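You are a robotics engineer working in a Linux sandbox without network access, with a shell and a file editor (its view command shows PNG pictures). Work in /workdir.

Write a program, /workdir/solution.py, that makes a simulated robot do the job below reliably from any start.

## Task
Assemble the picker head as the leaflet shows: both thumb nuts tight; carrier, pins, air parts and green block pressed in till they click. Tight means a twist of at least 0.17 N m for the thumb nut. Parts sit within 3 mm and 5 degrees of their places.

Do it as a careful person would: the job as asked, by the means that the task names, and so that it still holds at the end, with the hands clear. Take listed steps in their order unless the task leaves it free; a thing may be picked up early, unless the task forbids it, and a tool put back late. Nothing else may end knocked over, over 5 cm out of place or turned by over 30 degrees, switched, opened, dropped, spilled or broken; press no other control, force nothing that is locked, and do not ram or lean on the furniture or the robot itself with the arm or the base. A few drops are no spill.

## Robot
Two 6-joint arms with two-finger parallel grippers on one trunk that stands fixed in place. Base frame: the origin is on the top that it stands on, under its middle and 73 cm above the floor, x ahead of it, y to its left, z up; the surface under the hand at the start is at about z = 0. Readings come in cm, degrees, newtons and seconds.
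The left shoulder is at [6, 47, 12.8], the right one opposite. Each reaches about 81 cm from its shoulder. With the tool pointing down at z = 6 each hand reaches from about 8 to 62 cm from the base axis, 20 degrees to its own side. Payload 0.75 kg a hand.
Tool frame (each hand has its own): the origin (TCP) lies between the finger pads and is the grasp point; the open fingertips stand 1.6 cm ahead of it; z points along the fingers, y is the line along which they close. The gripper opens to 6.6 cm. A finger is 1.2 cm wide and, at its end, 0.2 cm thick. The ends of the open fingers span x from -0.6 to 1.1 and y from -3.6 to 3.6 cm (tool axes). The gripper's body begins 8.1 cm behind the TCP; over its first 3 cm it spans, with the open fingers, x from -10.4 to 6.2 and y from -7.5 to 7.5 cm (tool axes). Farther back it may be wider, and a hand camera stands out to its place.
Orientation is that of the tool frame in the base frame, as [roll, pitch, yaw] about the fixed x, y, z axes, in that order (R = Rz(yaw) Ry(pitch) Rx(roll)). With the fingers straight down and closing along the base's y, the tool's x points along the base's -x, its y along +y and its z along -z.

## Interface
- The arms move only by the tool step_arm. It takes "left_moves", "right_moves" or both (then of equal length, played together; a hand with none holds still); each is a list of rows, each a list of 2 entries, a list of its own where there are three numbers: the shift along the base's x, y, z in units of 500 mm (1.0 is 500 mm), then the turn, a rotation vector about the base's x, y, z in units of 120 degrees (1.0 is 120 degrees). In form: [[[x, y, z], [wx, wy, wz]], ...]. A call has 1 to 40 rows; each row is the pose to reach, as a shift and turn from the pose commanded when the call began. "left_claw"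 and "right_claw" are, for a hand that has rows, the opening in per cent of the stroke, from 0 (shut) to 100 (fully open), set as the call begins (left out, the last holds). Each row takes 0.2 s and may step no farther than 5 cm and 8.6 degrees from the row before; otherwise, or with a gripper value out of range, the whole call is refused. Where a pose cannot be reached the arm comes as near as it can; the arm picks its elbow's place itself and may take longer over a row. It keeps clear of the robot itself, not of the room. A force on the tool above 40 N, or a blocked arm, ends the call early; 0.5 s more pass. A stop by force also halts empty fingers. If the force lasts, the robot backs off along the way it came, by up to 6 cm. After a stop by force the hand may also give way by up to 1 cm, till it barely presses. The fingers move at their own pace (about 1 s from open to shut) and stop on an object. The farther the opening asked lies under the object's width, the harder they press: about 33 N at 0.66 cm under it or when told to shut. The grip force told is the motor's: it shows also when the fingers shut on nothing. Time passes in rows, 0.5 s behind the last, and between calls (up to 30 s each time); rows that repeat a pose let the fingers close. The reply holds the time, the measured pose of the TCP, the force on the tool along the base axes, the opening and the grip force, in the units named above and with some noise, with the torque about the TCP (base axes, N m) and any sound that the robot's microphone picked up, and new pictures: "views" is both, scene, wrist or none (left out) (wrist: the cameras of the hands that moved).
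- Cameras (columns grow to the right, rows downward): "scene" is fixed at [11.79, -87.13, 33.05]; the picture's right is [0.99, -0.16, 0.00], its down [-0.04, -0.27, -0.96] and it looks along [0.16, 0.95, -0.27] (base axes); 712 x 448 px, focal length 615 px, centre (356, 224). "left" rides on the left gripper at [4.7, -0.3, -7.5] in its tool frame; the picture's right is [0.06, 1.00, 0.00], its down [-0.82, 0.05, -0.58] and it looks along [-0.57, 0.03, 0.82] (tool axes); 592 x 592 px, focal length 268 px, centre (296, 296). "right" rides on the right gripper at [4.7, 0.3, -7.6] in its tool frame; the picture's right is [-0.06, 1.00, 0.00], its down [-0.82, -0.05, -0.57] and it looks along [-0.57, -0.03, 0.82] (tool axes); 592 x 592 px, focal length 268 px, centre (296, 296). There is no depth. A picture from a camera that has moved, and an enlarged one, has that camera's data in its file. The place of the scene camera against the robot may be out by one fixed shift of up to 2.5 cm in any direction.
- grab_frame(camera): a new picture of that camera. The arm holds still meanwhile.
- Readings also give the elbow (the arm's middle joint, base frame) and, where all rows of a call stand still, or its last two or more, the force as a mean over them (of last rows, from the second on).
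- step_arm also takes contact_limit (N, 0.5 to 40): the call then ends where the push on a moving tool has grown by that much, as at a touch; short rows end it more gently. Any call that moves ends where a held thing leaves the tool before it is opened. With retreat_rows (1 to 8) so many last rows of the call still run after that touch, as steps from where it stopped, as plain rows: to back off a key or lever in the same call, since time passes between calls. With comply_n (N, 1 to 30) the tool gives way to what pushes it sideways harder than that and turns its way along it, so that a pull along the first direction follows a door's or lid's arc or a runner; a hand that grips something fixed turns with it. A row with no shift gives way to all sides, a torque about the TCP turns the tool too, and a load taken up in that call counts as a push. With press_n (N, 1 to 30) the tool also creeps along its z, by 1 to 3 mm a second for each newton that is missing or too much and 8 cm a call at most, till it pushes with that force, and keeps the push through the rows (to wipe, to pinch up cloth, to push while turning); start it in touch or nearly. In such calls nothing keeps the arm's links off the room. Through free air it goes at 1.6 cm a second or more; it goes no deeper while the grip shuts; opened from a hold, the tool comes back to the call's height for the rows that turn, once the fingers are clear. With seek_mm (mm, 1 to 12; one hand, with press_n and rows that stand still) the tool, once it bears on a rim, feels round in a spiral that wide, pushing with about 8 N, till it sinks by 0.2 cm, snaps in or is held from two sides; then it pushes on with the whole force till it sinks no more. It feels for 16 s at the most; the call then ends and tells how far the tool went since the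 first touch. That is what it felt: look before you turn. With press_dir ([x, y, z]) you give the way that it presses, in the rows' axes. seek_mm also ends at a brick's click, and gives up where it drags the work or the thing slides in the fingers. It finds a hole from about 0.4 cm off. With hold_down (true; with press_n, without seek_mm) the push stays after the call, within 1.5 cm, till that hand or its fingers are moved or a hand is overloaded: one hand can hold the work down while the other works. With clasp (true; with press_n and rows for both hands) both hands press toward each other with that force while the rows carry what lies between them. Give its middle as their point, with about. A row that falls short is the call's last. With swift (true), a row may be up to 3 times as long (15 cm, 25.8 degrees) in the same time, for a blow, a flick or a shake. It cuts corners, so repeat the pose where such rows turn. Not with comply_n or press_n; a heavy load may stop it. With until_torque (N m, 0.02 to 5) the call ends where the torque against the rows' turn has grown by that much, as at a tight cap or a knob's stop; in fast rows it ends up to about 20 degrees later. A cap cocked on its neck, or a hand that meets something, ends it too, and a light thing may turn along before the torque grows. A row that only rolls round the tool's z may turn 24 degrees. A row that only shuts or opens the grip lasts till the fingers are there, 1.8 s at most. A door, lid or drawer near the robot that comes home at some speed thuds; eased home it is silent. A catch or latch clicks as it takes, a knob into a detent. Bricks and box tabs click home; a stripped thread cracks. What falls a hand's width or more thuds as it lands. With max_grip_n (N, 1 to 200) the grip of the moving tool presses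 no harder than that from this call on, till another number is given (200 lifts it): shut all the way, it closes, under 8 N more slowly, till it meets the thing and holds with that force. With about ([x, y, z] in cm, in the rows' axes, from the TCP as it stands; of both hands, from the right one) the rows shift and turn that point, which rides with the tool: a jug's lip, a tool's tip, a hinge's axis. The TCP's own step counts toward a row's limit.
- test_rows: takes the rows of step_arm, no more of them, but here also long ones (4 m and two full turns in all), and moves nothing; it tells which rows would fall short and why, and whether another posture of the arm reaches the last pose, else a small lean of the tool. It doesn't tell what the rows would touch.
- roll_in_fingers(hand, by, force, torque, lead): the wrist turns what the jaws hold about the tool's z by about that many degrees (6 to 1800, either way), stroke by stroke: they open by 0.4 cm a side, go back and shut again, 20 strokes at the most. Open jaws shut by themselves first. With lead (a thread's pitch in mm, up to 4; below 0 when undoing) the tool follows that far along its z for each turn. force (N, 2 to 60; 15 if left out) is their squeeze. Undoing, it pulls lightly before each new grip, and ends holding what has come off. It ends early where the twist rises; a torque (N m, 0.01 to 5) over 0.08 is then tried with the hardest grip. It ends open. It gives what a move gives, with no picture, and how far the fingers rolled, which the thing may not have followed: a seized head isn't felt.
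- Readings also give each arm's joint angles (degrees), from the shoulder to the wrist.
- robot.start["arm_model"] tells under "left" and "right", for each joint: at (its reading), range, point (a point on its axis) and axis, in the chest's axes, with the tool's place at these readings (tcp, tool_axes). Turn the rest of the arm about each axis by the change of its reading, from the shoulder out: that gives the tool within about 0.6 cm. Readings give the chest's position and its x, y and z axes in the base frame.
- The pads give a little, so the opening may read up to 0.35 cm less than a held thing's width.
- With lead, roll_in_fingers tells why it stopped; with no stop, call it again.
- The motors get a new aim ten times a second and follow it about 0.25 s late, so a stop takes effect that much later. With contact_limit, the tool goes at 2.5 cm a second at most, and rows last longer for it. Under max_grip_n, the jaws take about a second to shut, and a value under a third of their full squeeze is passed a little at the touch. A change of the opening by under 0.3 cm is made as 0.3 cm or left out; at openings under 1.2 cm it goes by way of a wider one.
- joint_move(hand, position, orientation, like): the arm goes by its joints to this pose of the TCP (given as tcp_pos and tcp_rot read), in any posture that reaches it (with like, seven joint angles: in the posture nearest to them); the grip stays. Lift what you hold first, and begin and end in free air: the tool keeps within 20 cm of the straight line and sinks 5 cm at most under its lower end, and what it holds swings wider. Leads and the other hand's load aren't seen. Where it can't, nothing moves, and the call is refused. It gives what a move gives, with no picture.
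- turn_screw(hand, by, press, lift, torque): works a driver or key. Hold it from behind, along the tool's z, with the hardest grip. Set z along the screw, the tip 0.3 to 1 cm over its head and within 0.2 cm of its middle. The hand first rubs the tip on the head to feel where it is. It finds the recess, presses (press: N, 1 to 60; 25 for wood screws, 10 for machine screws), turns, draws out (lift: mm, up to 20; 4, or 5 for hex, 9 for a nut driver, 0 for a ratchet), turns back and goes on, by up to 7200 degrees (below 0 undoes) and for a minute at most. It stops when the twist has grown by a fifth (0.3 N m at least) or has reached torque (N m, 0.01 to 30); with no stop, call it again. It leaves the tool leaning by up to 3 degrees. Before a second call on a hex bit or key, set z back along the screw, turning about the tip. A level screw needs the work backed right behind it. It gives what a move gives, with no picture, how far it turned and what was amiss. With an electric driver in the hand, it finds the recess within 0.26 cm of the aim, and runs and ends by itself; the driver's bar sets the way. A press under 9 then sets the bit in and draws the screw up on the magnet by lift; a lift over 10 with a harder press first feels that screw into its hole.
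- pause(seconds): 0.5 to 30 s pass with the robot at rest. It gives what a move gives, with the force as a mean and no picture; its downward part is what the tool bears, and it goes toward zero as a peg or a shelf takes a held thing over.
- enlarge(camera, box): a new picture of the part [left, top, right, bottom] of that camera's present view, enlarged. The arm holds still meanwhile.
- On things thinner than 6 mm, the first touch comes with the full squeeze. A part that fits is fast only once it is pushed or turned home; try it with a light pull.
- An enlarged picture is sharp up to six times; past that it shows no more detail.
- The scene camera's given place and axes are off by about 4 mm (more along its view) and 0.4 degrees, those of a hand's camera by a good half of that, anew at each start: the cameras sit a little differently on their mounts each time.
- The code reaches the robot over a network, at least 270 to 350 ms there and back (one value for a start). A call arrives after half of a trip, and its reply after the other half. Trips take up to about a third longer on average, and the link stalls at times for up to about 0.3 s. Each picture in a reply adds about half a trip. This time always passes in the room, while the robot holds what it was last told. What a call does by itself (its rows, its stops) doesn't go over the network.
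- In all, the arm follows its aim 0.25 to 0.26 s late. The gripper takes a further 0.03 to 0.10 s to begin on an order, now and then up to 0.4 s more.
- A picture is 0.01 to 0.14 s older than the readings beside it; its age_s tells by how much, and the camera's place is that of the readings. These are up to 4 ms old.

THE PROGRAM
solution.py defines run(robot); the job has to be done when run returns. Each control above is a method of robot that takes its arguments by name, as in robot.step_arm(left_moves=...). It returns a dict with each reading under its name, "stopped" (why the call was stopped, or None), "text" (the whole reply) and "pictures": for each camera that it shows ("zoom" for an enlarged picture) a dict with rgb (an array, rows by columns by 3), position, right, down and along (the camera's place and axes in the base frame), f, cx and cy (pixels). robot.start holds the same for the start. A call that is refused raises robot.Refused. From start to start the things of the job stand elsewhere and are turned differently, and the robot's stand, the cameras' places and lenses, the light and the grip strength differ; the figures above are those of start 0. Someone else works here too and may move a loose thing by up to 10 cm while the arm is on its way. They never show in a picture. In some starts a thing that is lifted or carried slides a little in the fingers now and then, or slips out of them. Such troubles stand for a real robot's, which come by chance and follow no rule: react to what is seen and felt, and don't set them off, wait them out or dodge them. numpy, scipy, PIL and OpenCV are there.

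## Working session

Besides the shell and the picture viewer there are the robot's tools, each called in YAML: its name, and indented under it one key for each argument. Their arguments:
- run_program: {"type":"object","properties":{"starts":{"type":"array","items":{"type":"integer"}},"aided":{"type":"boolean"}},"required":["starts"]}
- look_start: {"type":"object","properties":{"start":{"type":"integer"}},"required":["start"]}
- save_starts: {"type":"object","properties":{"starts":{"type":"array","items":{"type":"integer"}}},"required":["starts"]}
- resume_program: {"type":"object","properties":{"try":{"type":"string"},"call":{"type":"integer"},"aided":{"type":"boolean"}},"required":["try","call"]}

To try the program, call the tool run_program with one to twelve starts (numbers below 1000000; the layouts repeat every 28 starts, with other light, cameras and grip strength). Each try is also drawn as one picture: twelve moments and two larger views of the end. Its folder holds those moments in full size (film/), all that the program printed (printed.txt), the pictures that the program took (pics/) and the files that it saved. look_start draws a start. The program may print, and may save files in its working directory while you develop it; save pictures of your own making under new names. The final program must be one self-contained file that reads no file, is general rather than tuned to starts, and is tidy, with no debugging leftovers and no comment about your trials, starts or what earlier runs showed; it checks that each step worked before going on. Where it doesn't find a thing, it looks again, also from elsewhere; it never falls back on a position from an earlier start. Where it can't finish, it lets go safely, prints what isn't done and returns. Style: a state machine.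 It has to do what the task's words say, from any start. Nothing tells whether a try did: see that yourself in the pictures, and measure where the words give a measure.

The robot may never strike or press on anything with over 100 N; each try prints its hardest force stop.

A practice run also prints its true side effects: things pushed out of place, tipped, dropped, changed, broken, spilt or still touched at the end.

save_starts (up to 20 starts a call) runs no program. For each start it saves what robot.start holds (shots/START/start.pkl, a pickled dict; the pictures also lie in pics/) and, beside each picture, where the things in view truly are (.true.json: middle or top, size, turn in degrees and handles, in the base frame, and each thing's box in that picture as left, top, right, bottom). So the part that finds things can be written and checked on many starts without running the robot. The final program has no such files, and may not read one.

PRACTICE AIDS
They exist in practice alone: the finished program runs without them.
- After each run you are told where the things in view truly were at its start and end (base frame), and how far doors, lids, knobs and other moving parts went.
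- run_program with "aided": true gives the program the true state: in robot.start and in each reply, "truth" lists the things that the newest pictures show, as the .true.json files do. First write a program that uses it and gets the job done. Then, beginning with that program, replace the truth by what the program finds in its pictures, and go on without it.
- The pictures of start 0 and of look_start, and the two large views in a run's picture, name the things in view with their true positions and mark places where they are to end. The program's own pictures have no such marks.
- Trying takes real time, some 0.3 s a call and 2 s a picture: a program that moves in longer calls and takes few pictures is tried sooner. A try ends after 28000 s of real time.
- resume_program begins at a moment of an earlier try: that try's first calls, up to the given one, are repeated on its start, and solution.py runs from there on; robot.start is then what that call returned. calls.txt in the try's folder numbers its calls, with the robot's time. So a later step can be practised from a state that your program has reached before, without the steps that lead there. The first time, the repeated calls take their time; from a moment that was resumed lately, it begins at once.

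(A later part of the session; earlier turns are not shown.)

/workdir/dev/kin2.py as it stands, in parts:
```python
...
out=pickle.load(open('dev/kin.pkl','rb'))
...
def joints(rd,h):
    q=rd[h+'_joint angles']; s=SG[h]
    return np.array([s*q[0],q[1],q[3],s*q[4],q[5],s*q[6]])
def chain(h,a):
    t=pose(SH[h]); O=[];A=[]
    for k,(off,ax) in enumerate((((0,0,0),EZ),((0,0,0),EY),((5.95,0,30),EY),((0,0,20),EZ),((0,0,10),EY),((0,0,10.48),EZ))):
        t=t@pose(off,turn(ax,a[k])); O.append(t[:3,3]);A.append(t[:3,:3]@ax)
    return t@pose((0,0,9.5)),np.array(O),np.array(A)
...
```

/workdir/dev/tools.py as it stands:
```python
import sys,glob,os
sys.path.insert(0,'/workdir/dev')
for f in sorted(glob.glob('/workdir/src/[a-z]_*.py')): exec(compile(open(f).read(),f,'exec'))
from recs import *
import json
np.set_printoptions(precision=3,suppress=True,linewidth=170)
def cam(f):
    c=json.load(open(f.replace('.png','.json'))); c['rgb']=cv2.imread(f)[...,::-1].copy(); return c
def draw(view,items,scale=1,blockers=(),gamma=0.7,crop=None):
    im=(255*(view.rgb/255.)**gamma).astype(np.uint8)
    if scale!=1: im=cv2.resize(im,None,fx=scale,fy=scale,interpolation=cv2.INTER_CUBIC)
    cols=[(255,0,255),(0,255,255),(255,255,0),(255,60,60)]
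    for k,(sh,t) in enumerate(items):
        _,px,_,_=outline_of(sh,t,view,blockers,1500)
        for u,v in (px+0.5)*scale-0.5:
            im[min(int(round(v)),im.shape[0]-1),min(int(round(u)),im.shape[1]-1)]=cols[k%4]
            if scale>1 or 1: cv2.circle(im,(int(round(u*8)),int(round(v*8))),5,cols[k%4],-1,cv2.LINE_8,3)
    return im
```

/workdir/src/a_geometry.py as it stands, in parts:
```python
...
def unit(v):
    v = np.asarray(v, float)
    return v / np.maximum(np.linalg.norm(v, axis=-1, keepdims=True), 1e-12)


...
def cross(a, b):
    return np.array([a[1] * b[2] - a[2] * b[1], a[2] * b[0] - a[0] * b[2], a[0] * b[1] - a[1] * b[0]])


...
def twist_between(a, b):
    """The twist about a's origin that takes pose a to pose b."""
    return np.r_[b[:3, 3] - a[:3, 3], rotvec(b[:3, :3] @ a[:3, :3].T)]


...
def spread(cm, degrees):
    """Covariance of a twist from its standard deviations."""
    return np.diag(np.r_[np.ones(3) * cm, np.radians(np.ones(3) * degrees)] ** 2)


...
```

```bash
cd /workdir; cat > dev/kin3.py <<'E'
from kin2 import *
def feats(g,kinds):
    h=g['h']; a=joints(g['read'],h); t,O,A=chain(h,a)
    t=g['tool']
    J=np.r_[np.cross(A,t[:3,3]-O).T,A.T]
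    cols=[];sd=[];nm=[]
    def add(c,s,n): cols.append(c);sd.append(s);nm.append(n)
    for k in range(6): add(J[:,k]*np.radians(1),2,f'o{k}')
    R=t[:3,:3]
    if 'mount' in kinds:
        for k in range(3): add(np.r_[R[:,k],0,0,0],0.4,f'mt{k}')
        for k in range(3): add(np.r_[0,0,0,R[:,k]]*np.radians(1),1,f'mr{k}')
    if 'grav' in kinds:
        masses=[((O[1]+O[2])/2,0.8,1),((O[2]+O[4])/2,0.75,2),(O[4]+R@[0,0,4],0.15,4),(t[:3,3]+R@[-1.5,0,-10.5],0.55,5)]
        for k in (1,2,3,4,5):
            tau=sum(A[k]@np.cross(c-O[k],[0,0,-m*9.81/100]) for c,m,j in masses if j>=k)
            add(J[:,k]*np.radians(1)*tau,1,f'g{k}')
            if 'lash' in kinds: add(J[:,k]*np.radians(1)*np.tanh(tau/0.05),0.5,f'l{k}')
    if 'base' in kinds:
        for k in range(3): add(np.r_[np.eye(3)[k],0,0,0],0.5,f'bt{k}')
        for k in range(2): add(np.r_[np.cross(np.eye(3)[k],t[:3,3]-O[0]),np.eye(3)[k]]*np.radians(1),0.5,f'br{k}')
    if 'scale' in kinds:
        for k in range(6): add(J[:,k]*np.radians(1)*np.radians(a[k]),0.5,f's{k}')
    if 'len' in kinds:
        add(np.r_[unit(O[2]-O[1]),0,0,0],0.3,'L1');add(np.r_[unit(O[4]-O[2]),0,0,0],0.3,'L2')
    if 'fric' in kinds:
        F=np.r_[g['read'][h+'_wrist_force'],np.array(g['read'][h+'_wrist_torque'])*100]/100
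        for k in range(6): add(J[:,k]*np.radians(1)*(J[:,k]@F),0.3,f'f{k}')
    return np.array(cols).T,np.array(sd),nm
def run(kinds,verbose=False):
  for run in out:
    for h in ('left','right'):
        G=[g for g in out[run] if g['h']==h and g['tag']!='small' and g['score']>0.65]
        if len(G)<10: continue
        X=[];E=[];W=[]
        for g in G:
            true=g['cam']@inv(g['given'])@g['tool']
            E.append(twist_between(g['tool'],true)); x,sd,nm=feats(g,kinds); X.append(x)
            W.append(np.linalg.inv(np.linalg.inv(g['info']+1e-3*np.eye(6))+spread(0.03,0.08)))
        H=np.diag(1/sd**2)+sum(x.T@w@x for x,w in zip(X,W)); b=sum(x.T@w@e for x,w,e in zip(X,W,E))
        th=np.linalg.solve(H,b)
        res=[]
        for x,w,e in zip(X,W,E):
            res.append(e-x@np.linalg.solve(H-x.T@w@x,b-x.T@w@e))
        res=np.array(res); res[:,3:]=np.degrees(res[:,3:])
        print(run[5:],h,len(G),'LOO rms',np.sqrt((res**2).mean(0)),'med',np.median(abs(res),0))
        if verbose: print('    ',' '.join('%s=%.2f'%(n,v) for n,v in zip(nm,th)))
if __name__=='__main__':
  for kinds in (['mount'],['mount','base'],['mount','grav'],['mount','grav','base'],['mount','grav','base','lash'],['mount','grav','base','scale','len'],['mount','grav','base','fric']):
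    print(kinds); run(kinds,len(kinds)>=3)
E
python3 dev/kin3.py
```

```text
['mount']
007_start13 left 26 LOO rms [0.098 0.068 0.145 0.155 0.254 0.114] med [0.053 0.054 0.066 0.118 0.201 0.085]
007_start13 right 26 LOO rms [0.048 0.086 0.092 0.162 0.144 0.151] med [0.035 0.05  0.07  0.08  0.092 0.077]
007_start2 left 25 LOO rms [0.085 0.08  0.065 0.176 0.223 0.139] med [0.057 0.054 0.032 0.072 0.086 0.056]
007_start1 left 11 LOO rms [0.123 0.129 0.074 0.336 0.228 0.084] med [0.043 0.11  0.024 0.11  0.075 0.081]
005_start8 left 11 LOO rms [0.133 0.148 0.249 0.426 0.413 0.368] med [0.059 0.107 0.086 0.135 0.283 0.035]
005_start8 right 15 LOO rms [0.091 0.15  0.085 0.191 0.239 0.129] med [0.052 0.132 0.033 0.111 0.185 0.114]
005_start1 left 11 LOO rms [0.09  0.185 0.072 0.206 0.169 0.145] med [0.072 0.109 0.061 0.134 0.16  0.058]
005_start1 right 14 LOO rms [0.164 0.141 0.214 0.703 0.842 0.122] med [0.058 0.074 0.111 0.06  0.22  0.059]
['mount', 'base']
007_start13 left 26 LOO rms [0.069 0.054 0.143 0.137 0.223 0.094] med [0.056 0.031 0.041 0.075 0.163 0.052]
007_start13 right 26 LOO rms [0.033 0.046 0.053 0.079 0.13  0.139] med [0.018 0.023 0.032 0.048 0.065 0.064]
007_start2 left 25 LOO rms [0.062 0.065 0.055 0.144 0.189 0.126] med [0.033 0.025 0.036 0.047 0.099 0.039]
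007_start1 left 11 LOO rms [0.04  0.087 0.057 0.276 0.19  0.083] med [0.018 0.031 0.035 0.066 0.074 0.057]
005_start8 left 11 LOO rms [0.13  0.124 0.282 0.367 0.331 0.33 ] med [0.038 0.017 0.027 0.123 0.198 0.04 ]
005_start8 right 15 LOO rms [0.059 0.04  0.068 0.172 0.195 0.072] med [0.049 0.028 0.018 0.065 0.113 0.068]
005_start1 left 11 LOO rms [0.054 0.034 0.043 0.134 0.159 0.044] med [0.042 0.034 0.033 0.113 0.134 0.021]
005_start1 right 14 LOO rms [0.191 0.131 0.199 0.719 0.912 0.119] med [0.052 0.053 0.094 0.096 0.286 0.077]
['mount', 'grav']
007_start13 left 26 LOO rms [0.089 0.059 0.137 0.145 0.235 0.102] med [0.058 0.051 0.057 0.09  0.177 0.065]
007_start13 right 26 LOO rms [0.053 0.076 0.079 0.16  0.148 0.142] med [0.039 0.049 0.054 0.114 0.081 0.07 ]
007_start2 left 25 LOO rms [0.074 0.076 0.053 0.178 0.226 0.131] med [0.052 0.049 0.026 0.096 0.135 0.044]
007_start1 left 11 LOO rms [0.114 0.139 0.073 0.325 0.202 0.099] med [0.072 0.114 0.039 0.106 0.08  0.077]
005_start8 left 11 LOO rms [0.127 0.137 0.24  0.381 0.399 0.344] med [0.077 0.118 0.128 0.157 0.288 0.048]
005_start8 right 15 LOO rms [0.086 0.152 0.078 0.189 0.227 0.118] med [0.044 0.129 0.025 0.142 0.153 0.096]
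005_start1 left 11 LOO rms [0.095 0.195 0.069 0.273 0.146 0.164] med [0.082 0.104 0.06  0.266 0.079 0.071]
005_start1 right 14 LOO rms [0.165 0.138 0.217 0.691 0.844 0.128] med [0.059 0.087 0.116 0.085 0.22  0.059]
['mount', 'grav', 'base']
007_start13 left 26 LOO rms [0.072 0.053 0.144 0.139 0.215 0.091] med [0.057 0.03  0.044 0.079 0.151 0.052]
     o0=0.30 o1=0.26 o2=0.28 o3=-0.79 o4=0.55 o5=-0.43 mt0=0.49 mt1=0.01 mt2=-0.21 mr0=-0.09 mr1=0.35 mr2=-0.05 g1=-0.01 g2=-0.00 g3=-0.41 g4=-0.07 g5=0.66 bt0=0.27 bt1=-0.05 bt2=-0.03 br0=0.09 br1=-0.36
007_start13 right 26 LOO rms [0.031 0.048 0.053 0.084 0.122 0.138] med [0.018 0.023 0.03  0.049 0.07  0.064]
     o0=-0.32 o1=-0.12 o2=-0.02 o3=0.95 o4=-0.27 o5=0.99 mt0=0.19 mt1=-0.05 mt2=-0.20 mr0=0.26 mr1=-0.00 mr2=0.28 g1=0.02 g2=-0.10 g3=-0.11 g4=-0.08 g5=-0.71 bt0=-0.19 bt1=-0.08 bt2=-0.12 br0=0.12 br1=0.30
007_start2 left 25 LOO rms [0.062 0.065 0.053 0.143 0.187 0.127] med [0.035 0.028 0.035 0.073 0.115 0.039]
     o0=-0.82 o1=-0.28 o2=0.15 o3=2.44 o4=0.41 o5=-0.25 mt0=-0.08 mt1=-0.08 mt2=0.05 mr0=-0.22 mr1=-0.17 mr2=-0.04 g1=0.01 g2=-0.00 g3=-0.34 g4=-0.22 g5=-0.05 bt0=0.36 bt1=-0.10 bt2=-0.04 br0=0.38 br1=0.12
007_start1 left 11 LOO rms [0.039 0.088 0.054 0.265 0.195 0.085] med [0.019 0.033 0.04  0.117 0.125 0.063]
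     o0=-0.76 o1=0.21 o2=0.30 o3=2.28 o4=-1.20 o5=0.66 mt0=0.25 mt1=0.09 mt2=-0.08 mr0=0.42 mr1=0.06 mr2=0.18 g1=-0.02 g2=-0.08 g3=0.25 g4=0.07 g5=0.00 bt0=-0.51 bt1=-0.18 bt2=0.19 br0=0.07 br1=0.29
005_start8 left 11 LOO rms [0.122 0.123 0.282 0.355 0.323 0.324] med [0.045 0.037 0.049 0.166 0.109 0.031]
     o0=1.51 o1=-0.97 o2=-0.24 o3=-4.82 o4=-0.05 o5=1.16 mt0=0.03 mt1=0.07 mt2=-0.41 mr0=0.05 mr1=0.13 mr2=0.20 g1=0.05 g2=0.06 g3=0.13 g4=-0.31 g5=0.03 bt0=-0.17 bt1=0.21 bt2=-0.23 br0=-0.25 br1=0.41
005_start8 right 15 LOO rms [0.061 0.04  0.068 0.175 0.189 0.071] med [0.053 0.022 0.015 0.064 0.097 0.067]
     o0=-0.16 o1=0.27 o2=-0.29 o3=0.40 o4=1.53 o5=-1.42 mt0=0.11 mt1=0.11 mt2=0.12 mr0=-0.09 mr1=0.16 mr2=-0.41 g1=0.01 g2=0.08 g3=-0.02 g4=0.31 g5=-0.00 bt0=0.56 bt1=-0.13 bt2=0.31 br0=0.28 br1=-0.02
005_start1 left 11 LOO rms [0.059 0.036 0.049 0.14  0.156 0.041] med [0.046 0.034 0.035 0.115 0.128 0.025]
     o0=-0.73 o1=-0.24 o2=0.02 o3=2.25 o4=-1.09 o5=0.71 mt0=0.23 mt1=0.07 mt2=-0.22 mr0=0.31 mr1=0.13 mr2=0.18 g1=0.01 g2=-0.01 g3=0.09 g4=-0.34 g5=0.01 bt0=-0.53 bt1=-0.17 bt2=-0.14 br0=0.22 br1=0.22
005_start1 right 14 LOO rms [0.193 0.13  0.2   0.717 0.913 0.119] med [0.061 0.054 0.088 0.088 0.303 0.077]
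     o0=0.39 o1=0.51 o2=-0.09 o3=-2.26 o4=-0.18 o5=-0.08 mt0=0.23 mt1=-0.07 mt2=0.28 mr0=-0.03 mr1=-0.00 mr2=-0.04 g1=0.01 g2=0.06 g3=-0.05 g4=-0.59 g5=-0.02 bt0=-0.14 bt1=0.31 bt2=0.58 br0=-0.17 br1=-0.32
['mount', 'grav', 'base', 'lash']
007_start13 left 26 LOO rms [0.073 0.053 0.144 0.139 0.219 0.093] med [0.055 0.029 0.044 0.063 0.153 0.048]
     o0=0.32 o1=0.22 o2=0.19 o3=-0.79 o4=0.60 o5=-0.41 mt0=0.49 mt1=0.01 mt2=-0.20 mr0=-0.09 mr1=0.36 mr2=-0.04 g1=-0.01 l1=0.01 g2=-0.00 l2=0.01 g3=0.08 l3=-0.07 g4=-0.16 l4=0.02 g5=0.05 l5=0.12 bt0=0.24 bt1=-0.05 bt2=-0.04 br0=0.13 br1=-0.33
007_start13 right 26 LOO rms [0.031 0.048 0.054 0.086 0.123 0.136] med [0.02  0.023 0.032 0.064 0.068 0.044]
     o0=-0.32 o1=-0.08 o2=0.08 o3=0.96 o4=-0.29 o5=0.97 mt0=0.19 mt1=-0.05 mt2=-0.20 mr0=0.26 mr1=-0.02 mr2=0.28 g1=0.02 l1=-0.00 g2=-0.13 l2=0.00 g3=-0.20 l3=0.02 g4=-0.04 l4=-0.01 g5=-0.02 l5=-0.14 bt0=-0.19 bt1=-0.09 bt2=-0.11 br0=0.12 br1=0.29
007_start2 left 25 LOO rms [0.062 0.065 0.053 0.144 0.187 0.133] med [0.035 0.031 0.036 0.077 0.115 0.046]
     o0=-0.82 o1=-0.25 o2=0.15 o3=2.44 o4=0.39 o5=-0.26 mt0=-0.08 mt1=-0.08 mt2=0.05 mr0=-0.22 mr1=-0.17 mr2=-0.04 g1=0.01 l1=-0.02 g2=-0.00 l2=0.01 g3=-0.33 l3=-0.00 g4=-0.20 l4=-0.00 g5=0.04 l5=-0.04 bt0=0.36 bt1=-0.10 bt2=-0.03 br0=0.39 br1=0.12
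007_start1 left 11 LOO rms [0.039 0.09  0.056 0.27  0.2   0.094] med [0.024 0.035 0.041 0.109 0.113 0.061]
     o0=-0.75 o1=0.21 o2=0.27 o3=2.30 o4=-1.21 o5=0.66 mt0=0.25 mt1=0.09 mt2=-0.06 mr0=0.42 mr1=0.06 mr2=0.19 g1=-0.02 l1=0.01 g2=-0.08 l2=0.02 g3=0.32 l3=-0.01 g4=-0.19 l4=0.03 g5=-0.00 l5=0.00 bt0=-0.52 bt1=-0.18 bt2=0.21 br0=0.07 br1=0.31
005_start8 left 11 LOO rms [0.122 0.126 0.281 0.355 0.312 0.321] med [0.044 0.031 0.049 0.151 0.097 0.059]
     o0=1.56 o1=-0.93 o2=-0.25 o3=-4.84 o4=0.01 o5=1.18 mt0=0.05 mt1=0.05 mt2=-0.35 mr0=0.06 mr1=0.13 mr2=0.23 g1=0.05 l1=-0.06 g2=0.06 l2=-0.02 g3=-0.46 l3=0.14 g4=0.12 l4=-0.05 g5=0.02 l5=0.11 bt0=-0.17 bt1=0.20 bt2=-0.22 br0=-0.24 br1=0.41
005_start8 right 15 LOO rms [0.061 0.04  0.068 0.174 0.188 0.07 ] med [0.053 0.022 0.014 0.065 0.093 0.055]
     o0=-0.16 o1=0.23 o2=-0.25 o3=0.44 o4=1.56 o5=-1.43 mt0=0.08 mt1=0.09 mt2=0.15 mr0=-0.03 mr1=0.12 mr2=-0.41 g1=0.01 l1=0.01 g2=0.07 l2=-0.02 g3=-0.00 l3=-0.04 g4=-0.09 l4=0.06 g5=-0.01 l5=-0.05 bt0=0.56 bt1=-0.13 bt2=0.33 br0=0.27 br1=-0.02
005_start1 left 11 LOO rms [0.057 0.036 0.049 0.135 0.149 0.044] med [0.043 0.029 0.036 0.098 0.122 0.021]
     o0=-0.71 o1=-0.22 o2=-0.02 o3=2.25 o4=-1.05 o5=0.72 mt0=0.24 mt1=0.06 mt2=-0.19 mr0=0.31 mr1=0.13 mr2=0.19 g1=0.01 l1=-0.01 g2=-0.01 l2=-0.00 g3=-0.28 l3=0.08 g4=-0.04 l4=-0.03 g5=0.01 l5=0.06 bt0=-0.53 bt1=-0.17 bt2=-0.13 br0=0.22 br1=0.22
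005_start1 right 14 LOO rms [0.194 0.132 0.2   0.721 0.917 0.122] med [0.064 0.054 0.088 0.089 0.312 0.069]
     o0=0.39 o1=0.52 o2=-0.13 o3=-2.34 o4=-0.14 o5=-0.06 mt0=0.25 mt1=-0.04 mt2=0.23 mr0=-0.11 mr1=-0.00 mr2=-0.03 g1=0.01 l1=0.03 g2=0.07 l2=-0.01 g3=0.00 l3=-0.03 g4=-0.06 l4=-0.08 g5=-0.01 l5=-0.04 bt0=-0.13 bt1=0.31 bt2=0.52 br0=-0.16 br1=-0.33
['mount', 'grav', 'base', 'scale', 'len']
007_start13 left 26 LOO rms [0.072 0.054 0.146 0.153 0.209 0.094] med [0.056 0.04  0.042 0.081 0.133 0.046]
     o0=0.47 o1=-0.47 o2=1.01 o3=-0.79 o4=0.35 o5=-0.44 mt0=0.51 mt1=0.01 mt2=-0.32 mr0=-0.09 mr1=0.31 mr2=-0.02 g1=0.12 g2=-0.33 g3=-0.32 g4=0.37 g5=0.28 bt0=0.42 bt1=-0.26 bt2=0.01 br0=0.20 br1=-0.28 s0=0.18 s1=-0.41 s2=0.19 s3=0.15 s4=0.15 s5=0.03 L1=-0.20 L2=-0.16
007_start13 right 26 LOO rms [0.032 0.051 0.054 0.095 0.133 0.122] med [0.015 0.022 0.032 0.059 0.072 0.037]
     o0=-0.23 o1=0.27 o2=-0.20 o3=0.96 o4=-0.07 o5=0.99 mt0=0.20 mt1=-0.04 mt2=-0.20 mr0=0.26 mr1=-0.00 mr2=0.29 g1=-0.04 g2=-0.03 g3=-0.18 g4=-0.27 g5=0.12 bt0=-0.24 bt1=-0.14 bt2=-0.19 br0=0.13 br1=0.28 s0=-0.11 s1=0.10 s2=-0.12 s3=-0.03 s4=-0.09 s5=0.07 L1=0.06 L2=0.03
007_start2 left 25 LOO rms [0.063 0.059 0.053 0.148 0.188 0.13 ] med [0.036 0.032 0.032 0.068 0.111 0.034]
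     o0=-0.72 o1=-0.41 o2=0.63 o3=2.47 o4=0.44 o5=-0.24 mt0=-0.06 mt1=-0.09 mt2=0.02 mr0=-0.22 mr1=-0.17 mr2=-0.04 g1=0.03 g2=-0.14 g3=-0.49 g4=-0.10 g5=-0.37 bt0=0.42 bt1=-0.22 bt2=0.01 br0=0.39 br1=0.15 s0=0.08 s1=-0.13 s2=-0.01 s3=-0.08 s4=-0.05 s5=0.02 L1=-0.09 L2=-0.09
007_start1 left 11 LOO rms [0.041 0.082 0.054 0.264 0.196 0.085] med [0.019 0.039 0.042 0.115 0.113 0.057]
     o0=-0.78 o1=0.25 o2=0.42 o3=2.30 o4=-1.26 o5=0.64 mt0=0.26 mt1=0.10 mt2=-0.08 mr0=0.42 mr1=0.06 mr2=0.19 g1=-0.02 g2=-0.15 g3=0.17 g4=0.09 g5=-0.05 bt0=-0.51 bt1=-0.20 bt2=0.26 br0=0.12 br1=0.33 s0=-0.02 s1=-0.05 s2=0.01 s3=-0.04 s4=0.02 s5=0.01 L1=-0.06 L2=-0.04
005_start8 left 11 LOO rms [0.122 0.127 0.279 0.34  0.314 0.336] med [0.038 0.05  0.038 0.175 0.138 0.085]
     o0=1.51 o1=-1.41 o2=-0.60 o3=-4.80 o4=0.10 o5=1.09 mt0=0.03 mt1=0.09 mt2=-0.38 mr0=0.09 mr1=0.12 mr2=0.19 g1=0.12 g2=0.09 g3=-0.03 g4=-0.17 g5=0.01 bt0=-0.16 bt1=0.18 bt2=-0.26 br0=-0.23 br1=0.43 s0=0.04 s1=0.02 s2=0.15 s3=-0.13 s4=0.03 s5=-0.06 L1=-0.01 L2=0.07
005_start8 right 15 LOO rms [0.064 0.041 0.068 0.176 0.192 0.071] med [0.052 0.029 0.017 0.067 0.097 0.032]
     o0=-0.06 o1=0.36 o2=-0.26 o3=0.37 o4=1.32 o5=-1.41 mt0=0.11 mt1=0.12 mt2=0.09 mr0=-0.11 mr1=0.16 mr2=-0.40 g1=0.02 g2=0.06 g3=-0.06 g4=0.33 g5=-0.00 bt0=0.52 bt1=-0.19 bt2=0.34 br0=0.28 br1=-0.03 s0=-0.10 s1=-0.12 s2=-0.00 s3=0.08 s4=0.10 s5=-0.03 L1=0.01 L2=0.03
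005_start1 left 11 LOO rms [0.054 0.044 0.047 0.142 0.181 0.049] med [0.041 0.035 0.029 0.115 0.101 0.024]
     o0=-0.76 o1=-0.47 o2=-0.26 o3=2.24 o4=-1.07 o5=0.68 mt0=0.23 mt1=0.08 mt2=-0.20 mr0=0.29 mr1=0.13 mr2=0.18 g1=0.05 g2=-0.02 g3=-0.04 g4=-0.13 g5=0.00 bt0=-0.52 bt1=-0.16 bt2=-0.13 br0=0.24 br1=0.24 s0=-0.01 s1=-0.01 s2=0.13 s3=-0.11 s4=0.05 s5=-0.02 L1=-0.02 L2=0.02
005_start1 right 14 LOO rms [0.187 0.134 0.209 0.731 0.89  0.136] med [0.05  0.062 0.096 0.138 0.173 0.063]
     o0=0.38 o1=0.54 o2=0.30 o3=-2.20 o4=-0.23 o5=-0.06 mt0=0.23 mt1=-0.17 mt2=0.22 mr0=-0.01 mr1=-0.10 mr2=-0.06 g1=-0.03 g2=0.27 g3=0.04 g4=-0.11 g5=0.01 bt0=-0.20 bt1=0.30 bt2=0.35 br0=-0.02 br1=-0.39 s0=0.04 s1=-0.01 s2=-0.31 s3=0.03 s4=0.03 s5=0.08 L1=0.27 L2=0.23
['mount', 'grav', 'base', 'fric']
007_start13 left 26 LOO rms [0.072 0.049 0.146 0.148 0.222 0.095] med [0.057 0.022 0.048 0.074 0.173 0.051]
     o0=0.35 o1=0.25 o2=0.20 o3=-0.78 o4=0.57 o5=-0.39 mt0=0.48 mt1=0.02 mt2=-0.19 mr0=-0.11 mr1=0.37 mr2=-0.05 g1=-0.01 g2=0.01 g3=-0.33 g4=0.01 g5=0.50 bt0=0.22 bt1=-0.07 bt2=-0.02 br0=0.07 br1=-0.34 f0=0.04 f1=-0.01 f2=-0.00 f3=0.12 f4=0.01 f5=0.02
007_start13 right 26 LOO rms [0.031 0.048 0.054 0.088 0.122 0.138] med [0.019 0.022 0.034 0.055 0.086 0.058]
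     o0=-0.32 o1=-0.13 o2=-0.16 o3=0.95 o4=-0.27 o5=0.98 mt0=0.19 mt1=-0.04 mt2=-0.19 mr0=0.26 mr1=0.00 mr2=0.28 g1=0.02 g2=-0.05 g3=-0.08 g4=-0.09 g5=-0.65 bt0=-0.19 bt1=-0.08 bt2=-0.12 br0=0.13 br1=0.30 f0=-0.00 f1=0.01 f2=-0.00 f3=-0.01 f4=0.00 f5=-0.12
007_start2 left 25 LOO rms [0.062 0.063 0.056 0.149 0.187 0.126] med [0.035 0.029 0.038 0.075 0.115 0.037]
     o0=-0.82 o1=-0.27 o2=0.09 o3=2.44 o4=0.40 o5=-0.26 mt0=-0.08 mt1=-0.08 mt2=0.05 mr0=-0.21 mr1=-0.17 mr2=-0.03 g1=0.01 g2=0.02 g3=-0.31 g4=-0.25 g5=-0.10 bt0=0.36 bt1=-0.10 bt2=-0.03 br0=0.38 br1=0.11 f0=-0.00 f1=0.00 f2=-0.00 f3=0.02 f4=0.01 f5=0.13
007_start1 left 11 LOO rms [0.04  0.088 0.057 0.278 0.192 0.082] med [0.017 0.048 0.042 0.115 0.126 0.062]
     o0=-0.75 o1=0.13 o2=0.32 o3=2.28 o4=-1.24 o5=0.66 mt0=0.25 mt1=0.09 mt2=-0.07 mr0=0.40 mr1=0.05 mr2=0.18 g1=-0.01 g2=-0.08 g3=0.18 g4=-0.02 g5=-0.03 bt0=-0.52 bt1=-0.18 bt2=0.21 br0=0.10 br1=0.31 f0=-0.01 f1=-0.01 f2=-0.00 f3=-0.03 f4=0.01 f5=0.01
005_start8 left 11 LOO rms [0.132 0.142 0.285 0.334 0.335 0.321] med [0.043 0.038 0.045 0.178 0.139 0.032]
     o0=1.51 o1=-1.02 o2=-0.23 o3=-4.83 o4=-0.01 o5=1.16 mt0=0.06 mt1=0.06 mt2=-0.39 mr0=0.05 mr1=0.13 mr2=0.21 g1=0.05 g2=0.05 g3=-0.11 g4=-0.26 g5=0.02 bt0=-0.15 bt1=0.21 bt2=-0.24 br0=-0.22 br1=0.42 f0=-0.03 f1=-0.03 f2=0.01 f3=0.09 f4=-0.00 f5=0.04
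005_start8 right 15 LOO rms [0.062 0.037 0.071 0.177 0.192 0.071] med [0.055 0.021 0.029 0.06  0.106 0.061]
     o0=-0.15 o1=0.22 o2=-0.50 o3=0.41 o4=1.59 o5=-1.42 mt0=0.11 mt1=0.09 mt2=0.08 mr0=-0.09 mr1=0.18 mr2=-0.40 g1=0.00 g2=0.14 g3=-0.04 g4=0.29 g5=-0.01 bt0=0.55 bt1=-0.12 bt2=0.23 br0=0.25 br1=-0.02 f0=0.00 f1=0.02 f2=0.00 f3=0.04 f4=-0.01 f5=0.01
005_start1 left 11 LOO rms [0.061 0.04  0.054 0.138 0.158 0.036] med [0.04  0.035 0.048 0.114 0.123 0.019]
     o0=-0.71 o1=-0.22 o2=0.08 o3=2.25 o4=-1.07 o5=0.73 mt0=0.25 mt1=0.07 mt2=-0.22 mr0=0.30 mr1=0.14 mr2=0.18 g1=0.00 g2=-0.04 g3=-0.07 g4=-0.22 g5=0.01 bt0=-0.53 bt1=-0.17 bt2=-0.15 br0=0.24 br1=0.23 f0=0.01 f1=-0.00 f2=0.01 f3=0.10 f4=-0.01 f5=0.03
005_start1 right 14 LOO rms [0.192 0.133 0.21  0.72  0.91  0.123] med [0.048 0.061 0.103 0.122 0.272 0.09 ]
     o0=0.44 o1=0.75 o2=0.54 o3=-2.21 o4=-0.50 o5=-0.07 mt0=0.26 mt1=-0.12 mt2=0.21 mr0=0.06 mr1=0.02 mr2=-0.03 g1=0.01 g2=-0.13 g3=-0.01 g4=-0.24 g5=-0.00 bt0=-0.16 bt1=0.30 bt2=0.64 br0=-0.11 br1=-0.30 f0=-0.06 f1=-0.04 f2=-0.02 f3=0.04 f4=0.06 f5=-0.03
```

```bash
cd /workdir; ls; ls src dev runs; cat src/a_geometry.py
```

```text
dev
pics
runs
shots
solution.py
src
start0
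t.py
dev:
ba.py
base0.py
benchP.pkl
benchP2.pkl
geo1.py
geo2.py
geo3.py
kin.pkl
kin1.py
kin2.py
kin3.py
mont.py
recs.py
rect.py
tools.py

runs:
002_start0
004_start1
005_start1
005_start8
006_start7
007_start1
007_start13
007_start2
008_start1
009_start1

src:
a_geometry.py
b_vision.py
import math

import cv2
import numpy as np
from scipy.spatial.transform import Rotation

EX, EY, EZ = np.eye(3)


# ----------------------------------------------------------------------------
# Geometry. Lengths are in cm and poses are 4 x 4 matrices.
# ----------------------------------------------------------------------------

def unit(v):
    v = np.asarray(v, float)
    return v / np.maximum(np.linalg.norm(v, axis=-1, keepdims=True), 1e-12)


def norm(v):
    return float(np.linalg.norm(v))


def cross(a, b):
    return np.array([a[1] * b[2] - a[2] * b[1], a[2] * b[0] - a[0] * b[2], a[0] * b[1] - a[1] * b[0]])


def skew(v):
    return np.array([[0, -v[2], v[1]], [v[2], 0, -v[0]], [-v[1], v[0], 0]])


def rot(w):
    """Rotation matrix of a rotation vector in radians."""
    angle = norm(w)
    if angle < 1e-12:
        return np.eye(3)
    k = skew(np.asarray(w) / angle)
    return np.eye(3) + math.sin(angle) * k + (1 - math.cos(angle)) * k @ k


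def rotvec(r):
    return Rotation.from_matrix(r[:3, :3]).as_rotvec()


def turn(axis, degrees):
    return rot(np.asarray(axis, float) * math.radians(degrees))


def angle_between(a, b):
    return math.degrees(math.acos(np.clip(unit(a) @ unit(b), -1, 1)))


def swing(a, b):
    """The shortest rotation that takes direction a to direction b."""
    axis = cross(a, b)
    if norm(axis) < 1e-9:
        axis = cross(a, EX if abs(a[0]) < 0.9 else EY)
    return turn(unit(axis), angle_between(a, b))


def pose(p=(0, 0, 0), r=None):
    t = np.eye(4)
    t[:3, 3] = p
    if r is not None:
        t[:3, :3] = r
    return t


def inv(t):
    return pose(-t[:3, :3].T @ t[:3, 3], t[:3, :3].T)


def apply(t, points):
    return np.asarray(points, float) @ t[:3, :3].T + t[:3, 3]


def shifted(t, shift):
    return pose(t[:3, 3] + shift, t[:3, :3])


def twisted(t, twist, centre):
    """Pose t after a shift twist[:3] and a turn twist[3:] about centre."""
    r = rot(twist[3:])
    return pose(centre + twist[:3] + r @ (t[:3, 3] - centre), r @ t[:3, :3])


def twist_between(a, b):
    """The twist about a's origin that takes pose a to pose b."""
    return np.r_[b[:3, 3] - a[:3, 3], rotvec(b[:3, :3] @ a[:3, :3].T)]


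def blend(a, b, share):
    return twisted(a, twist_between(a, b) * share, a[:3, 3])


def spread(cm, degrees):
    """Covariance of a twist from its standard deviations."""
    return np.diag(np.r_[np.ones(3) * cm, np.radians(np.ones(3) * degrees)] ** 2)


def circle(radius, sides=32):
    a = np.arange(sides) * 2 * np.pi / sides
    return radius * np.c_[np.cos(a), np.sin(a)]


def oblong(sx, sy, corner=0.0):
    """Outline of a rectangle with rounded corners."""
    points = []
    for k, (u, v) in enumerate(((1, 1), (-1, 1), (-1, -1), (1, -1))):
        for a in np.radians(90 * k + (np.linspace(0, 90, 5) if corner else np.zeros(1))):
            points.append((u * (sx / 2 - corner) + corner * np.cos(a), v * (sy / 2 - corner) + corner * np.sin(a)))
    return np.array(points)


class Solid:
    """A convex body, as the planes that bound it."""

    def __init__(self, normals, offsets, corners):
        self.normals, self.offsets, self.corners = normals, offsets, corners
        self.centre = (corners.min(0) + corners.max(0)) / 2
        self.radius = np.linalg.norm(corners - self.centre, axis=1).max()

    @staticmethod
    def around(corners):
        from scipy.spatial import ConvexHull
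        corners = np.asarray(corners, float)
        planes = np.unique(ConvexHull(corners).equations.round(5), axis=0)
        return Solid(planes[:, :3], -planes[:, 3], corners)

    @staticmethod
    def box(x, y, z):
        return Solid.around([(a, b, c) for a in x for b in y for c in z])

    def moved(self, t):
        normals = self.normals @ t[:3, :3].T
        return Solid(normals, self.offsets + normals @ t[:3, 3], apply(t, self.corners))

    def gap(self, points):
        """How far each point is outside (never more than the true distance)."""
        return (points @ self.normals.T - self.offsets).max(-1)

    def hides(self, points, eye, margin):
        """Which points cannot be seen from eye, were the body grown by margin."""
        hidden = np.zeros(len(points), bool)
        ray, to_centre = points - eye, self.centre - eye
        share = np.clip(ray @ to_centre / (ray * ray).sum(1), 0, 1)
        near = np.linalg.norm(ray * share[:, None] - to_centre, axis=1) < self.radius + 2 * max(margin, 0)
        if near.any():
            a = points[near] @ self.normals.T - self.offsets - margin
            b = self.normals @ eye - self.offsets - margin
            t = a / np.where(np.abs(a - b) < 1e-9, 1e-9, a - b)
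            enter, leave = np.where(a > 0, t, 0).max(1), np.where(b > 0, t, 1).min(1)
            hidden[near] = (enter < leave) & ~((a > 0) & (b > 0)).any(1)
        return hidden


class Shape:
    """A rigid thing as cameras see it: points on its edges, coloured points on its faces, convex solids."""

    def __init__(self, step):
        self.step = step
        self.edges = np.zeros((0, 14))
        self.skin = np.zeros((0, 6))
        self.colours = np.zeros(0, object)
        self.solids = []

    def line(self, a, b, n1, n2, crease=1, weight=1.0):
        """An edge between faces with normals n1 and n2; one that is no crease shows only as an outline."""
        count = max(1, round(norm(b - a) / self.step))
        points = a + np.outer((np.arange(count) + 0.5) / count, b - a)
        weight *= min(1.0, norm(b - a) / count / self.step)
        rest = np.tile(np.r_[unit(b - a), n1, n2, crease, weight], (count, 1))
        self.edges = np.vstack([self.edges, np.c_[points, rest]])

    def mark(self, outline, z, at=(0, 0), weight=1.0):
        """An outline on a face that looks up, such as a hole's rim."""
        points = np.c_[outline + at, np.full(len(outline), z)]
        for a, b in zip(points, np.roll(points, -1, 0)):
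            self.line(a, b, EZ, EZ, 1, weight)
        return self

    def paint(self, points, normal, colour):
        points = np.atleast_2d(points)
        self.skin = np.vstack([self.skin, np.c_[points, np.broadcast_to(normal, points.shape)]])
        self.colours = np.r_[self.colours, [colour] * len(points)]
        return self

    def loft(self, rings, at=(0, 0), colour=None, creases=None, weight=1.0):
        """A convex body through outlines at rising heights; creases lists the rings that show as edges."""
        v = np.array([np.c_[outline + at, np.full(len(outline), z)] for z, outline in rings])
        ahead = np.roll(v, -1, 1)
        normals = unit(np.cross(ahead[:-1] - v[:-1], v[1:] - v[:-1]))
        sides = v.shape[1]
        for i in range(len(v)):
            for j in range(sides):
                below = normals[i - 1, j] if i else -EZ
                above = normals[i, j] if i < len(normals) else EZ
                self.line(v[i, j], ahead[i, j], below, above, creases is None or i in creases, weight)
                if i < len(normals):
                    sharp = normals[i, j - 1] @ above < 0.8
                    self.line(v[i, j], v[i + 1, j], normals[i, j - 1], above, sharp, weight)
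                    if colour and v[i + 1, j, 2] - v[i, j, 2] > 0.3:
                        self._paint_side(v[i, j], ahead[i, j], v[i + 1, j] - v[i, j], above, colour)
        self.solids.append(Solid.around(v[:, ::2 if sides > 24 else 1].reshape(-1, 3)))
        return self

    def _paint_side(self, a, b, rise, normal, colour):
        across = max(1, int(norm(b - a) / 0.5))
        up = max(1, int(norm(rise) / 0.5))
        self.paint([a + (b - a) * (i + 0.5) / across + rise * (k + 0.5) / up
                    for i in range(across) for k in range(up)], normal, colour)

    def lathe(self, profile, at=(0, 0), sides=32, **options):
        return self.loft([(z, circle(r, sides)) for z, r in profile], at, **options)

    def block(self, sx, sy, z0, z1, corner=0.0, at=(0, 0), **options):
        return self.loft([(z0, oblong(sx, sy, corner)), (z1, oblong(sx, sy, corner))], at, **options)

    def joined(self, other, t):
        """This shape together with another one that stands at pose t in it."""
        both = Shape(self.step)
        edges = other.edges.copy()
        edges[:, :3] = apply(t, edges[:, :3])
        for k in (3, 6, 9):
            edges[:, k:k + 3] = edges[:, k:k + 3] @ t[:3, :3].T
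        both.edges = np.vstack([self.edges, edges])
        both.solids = self.solids + [s.moved(t) for s in other.solids]
        return both
```

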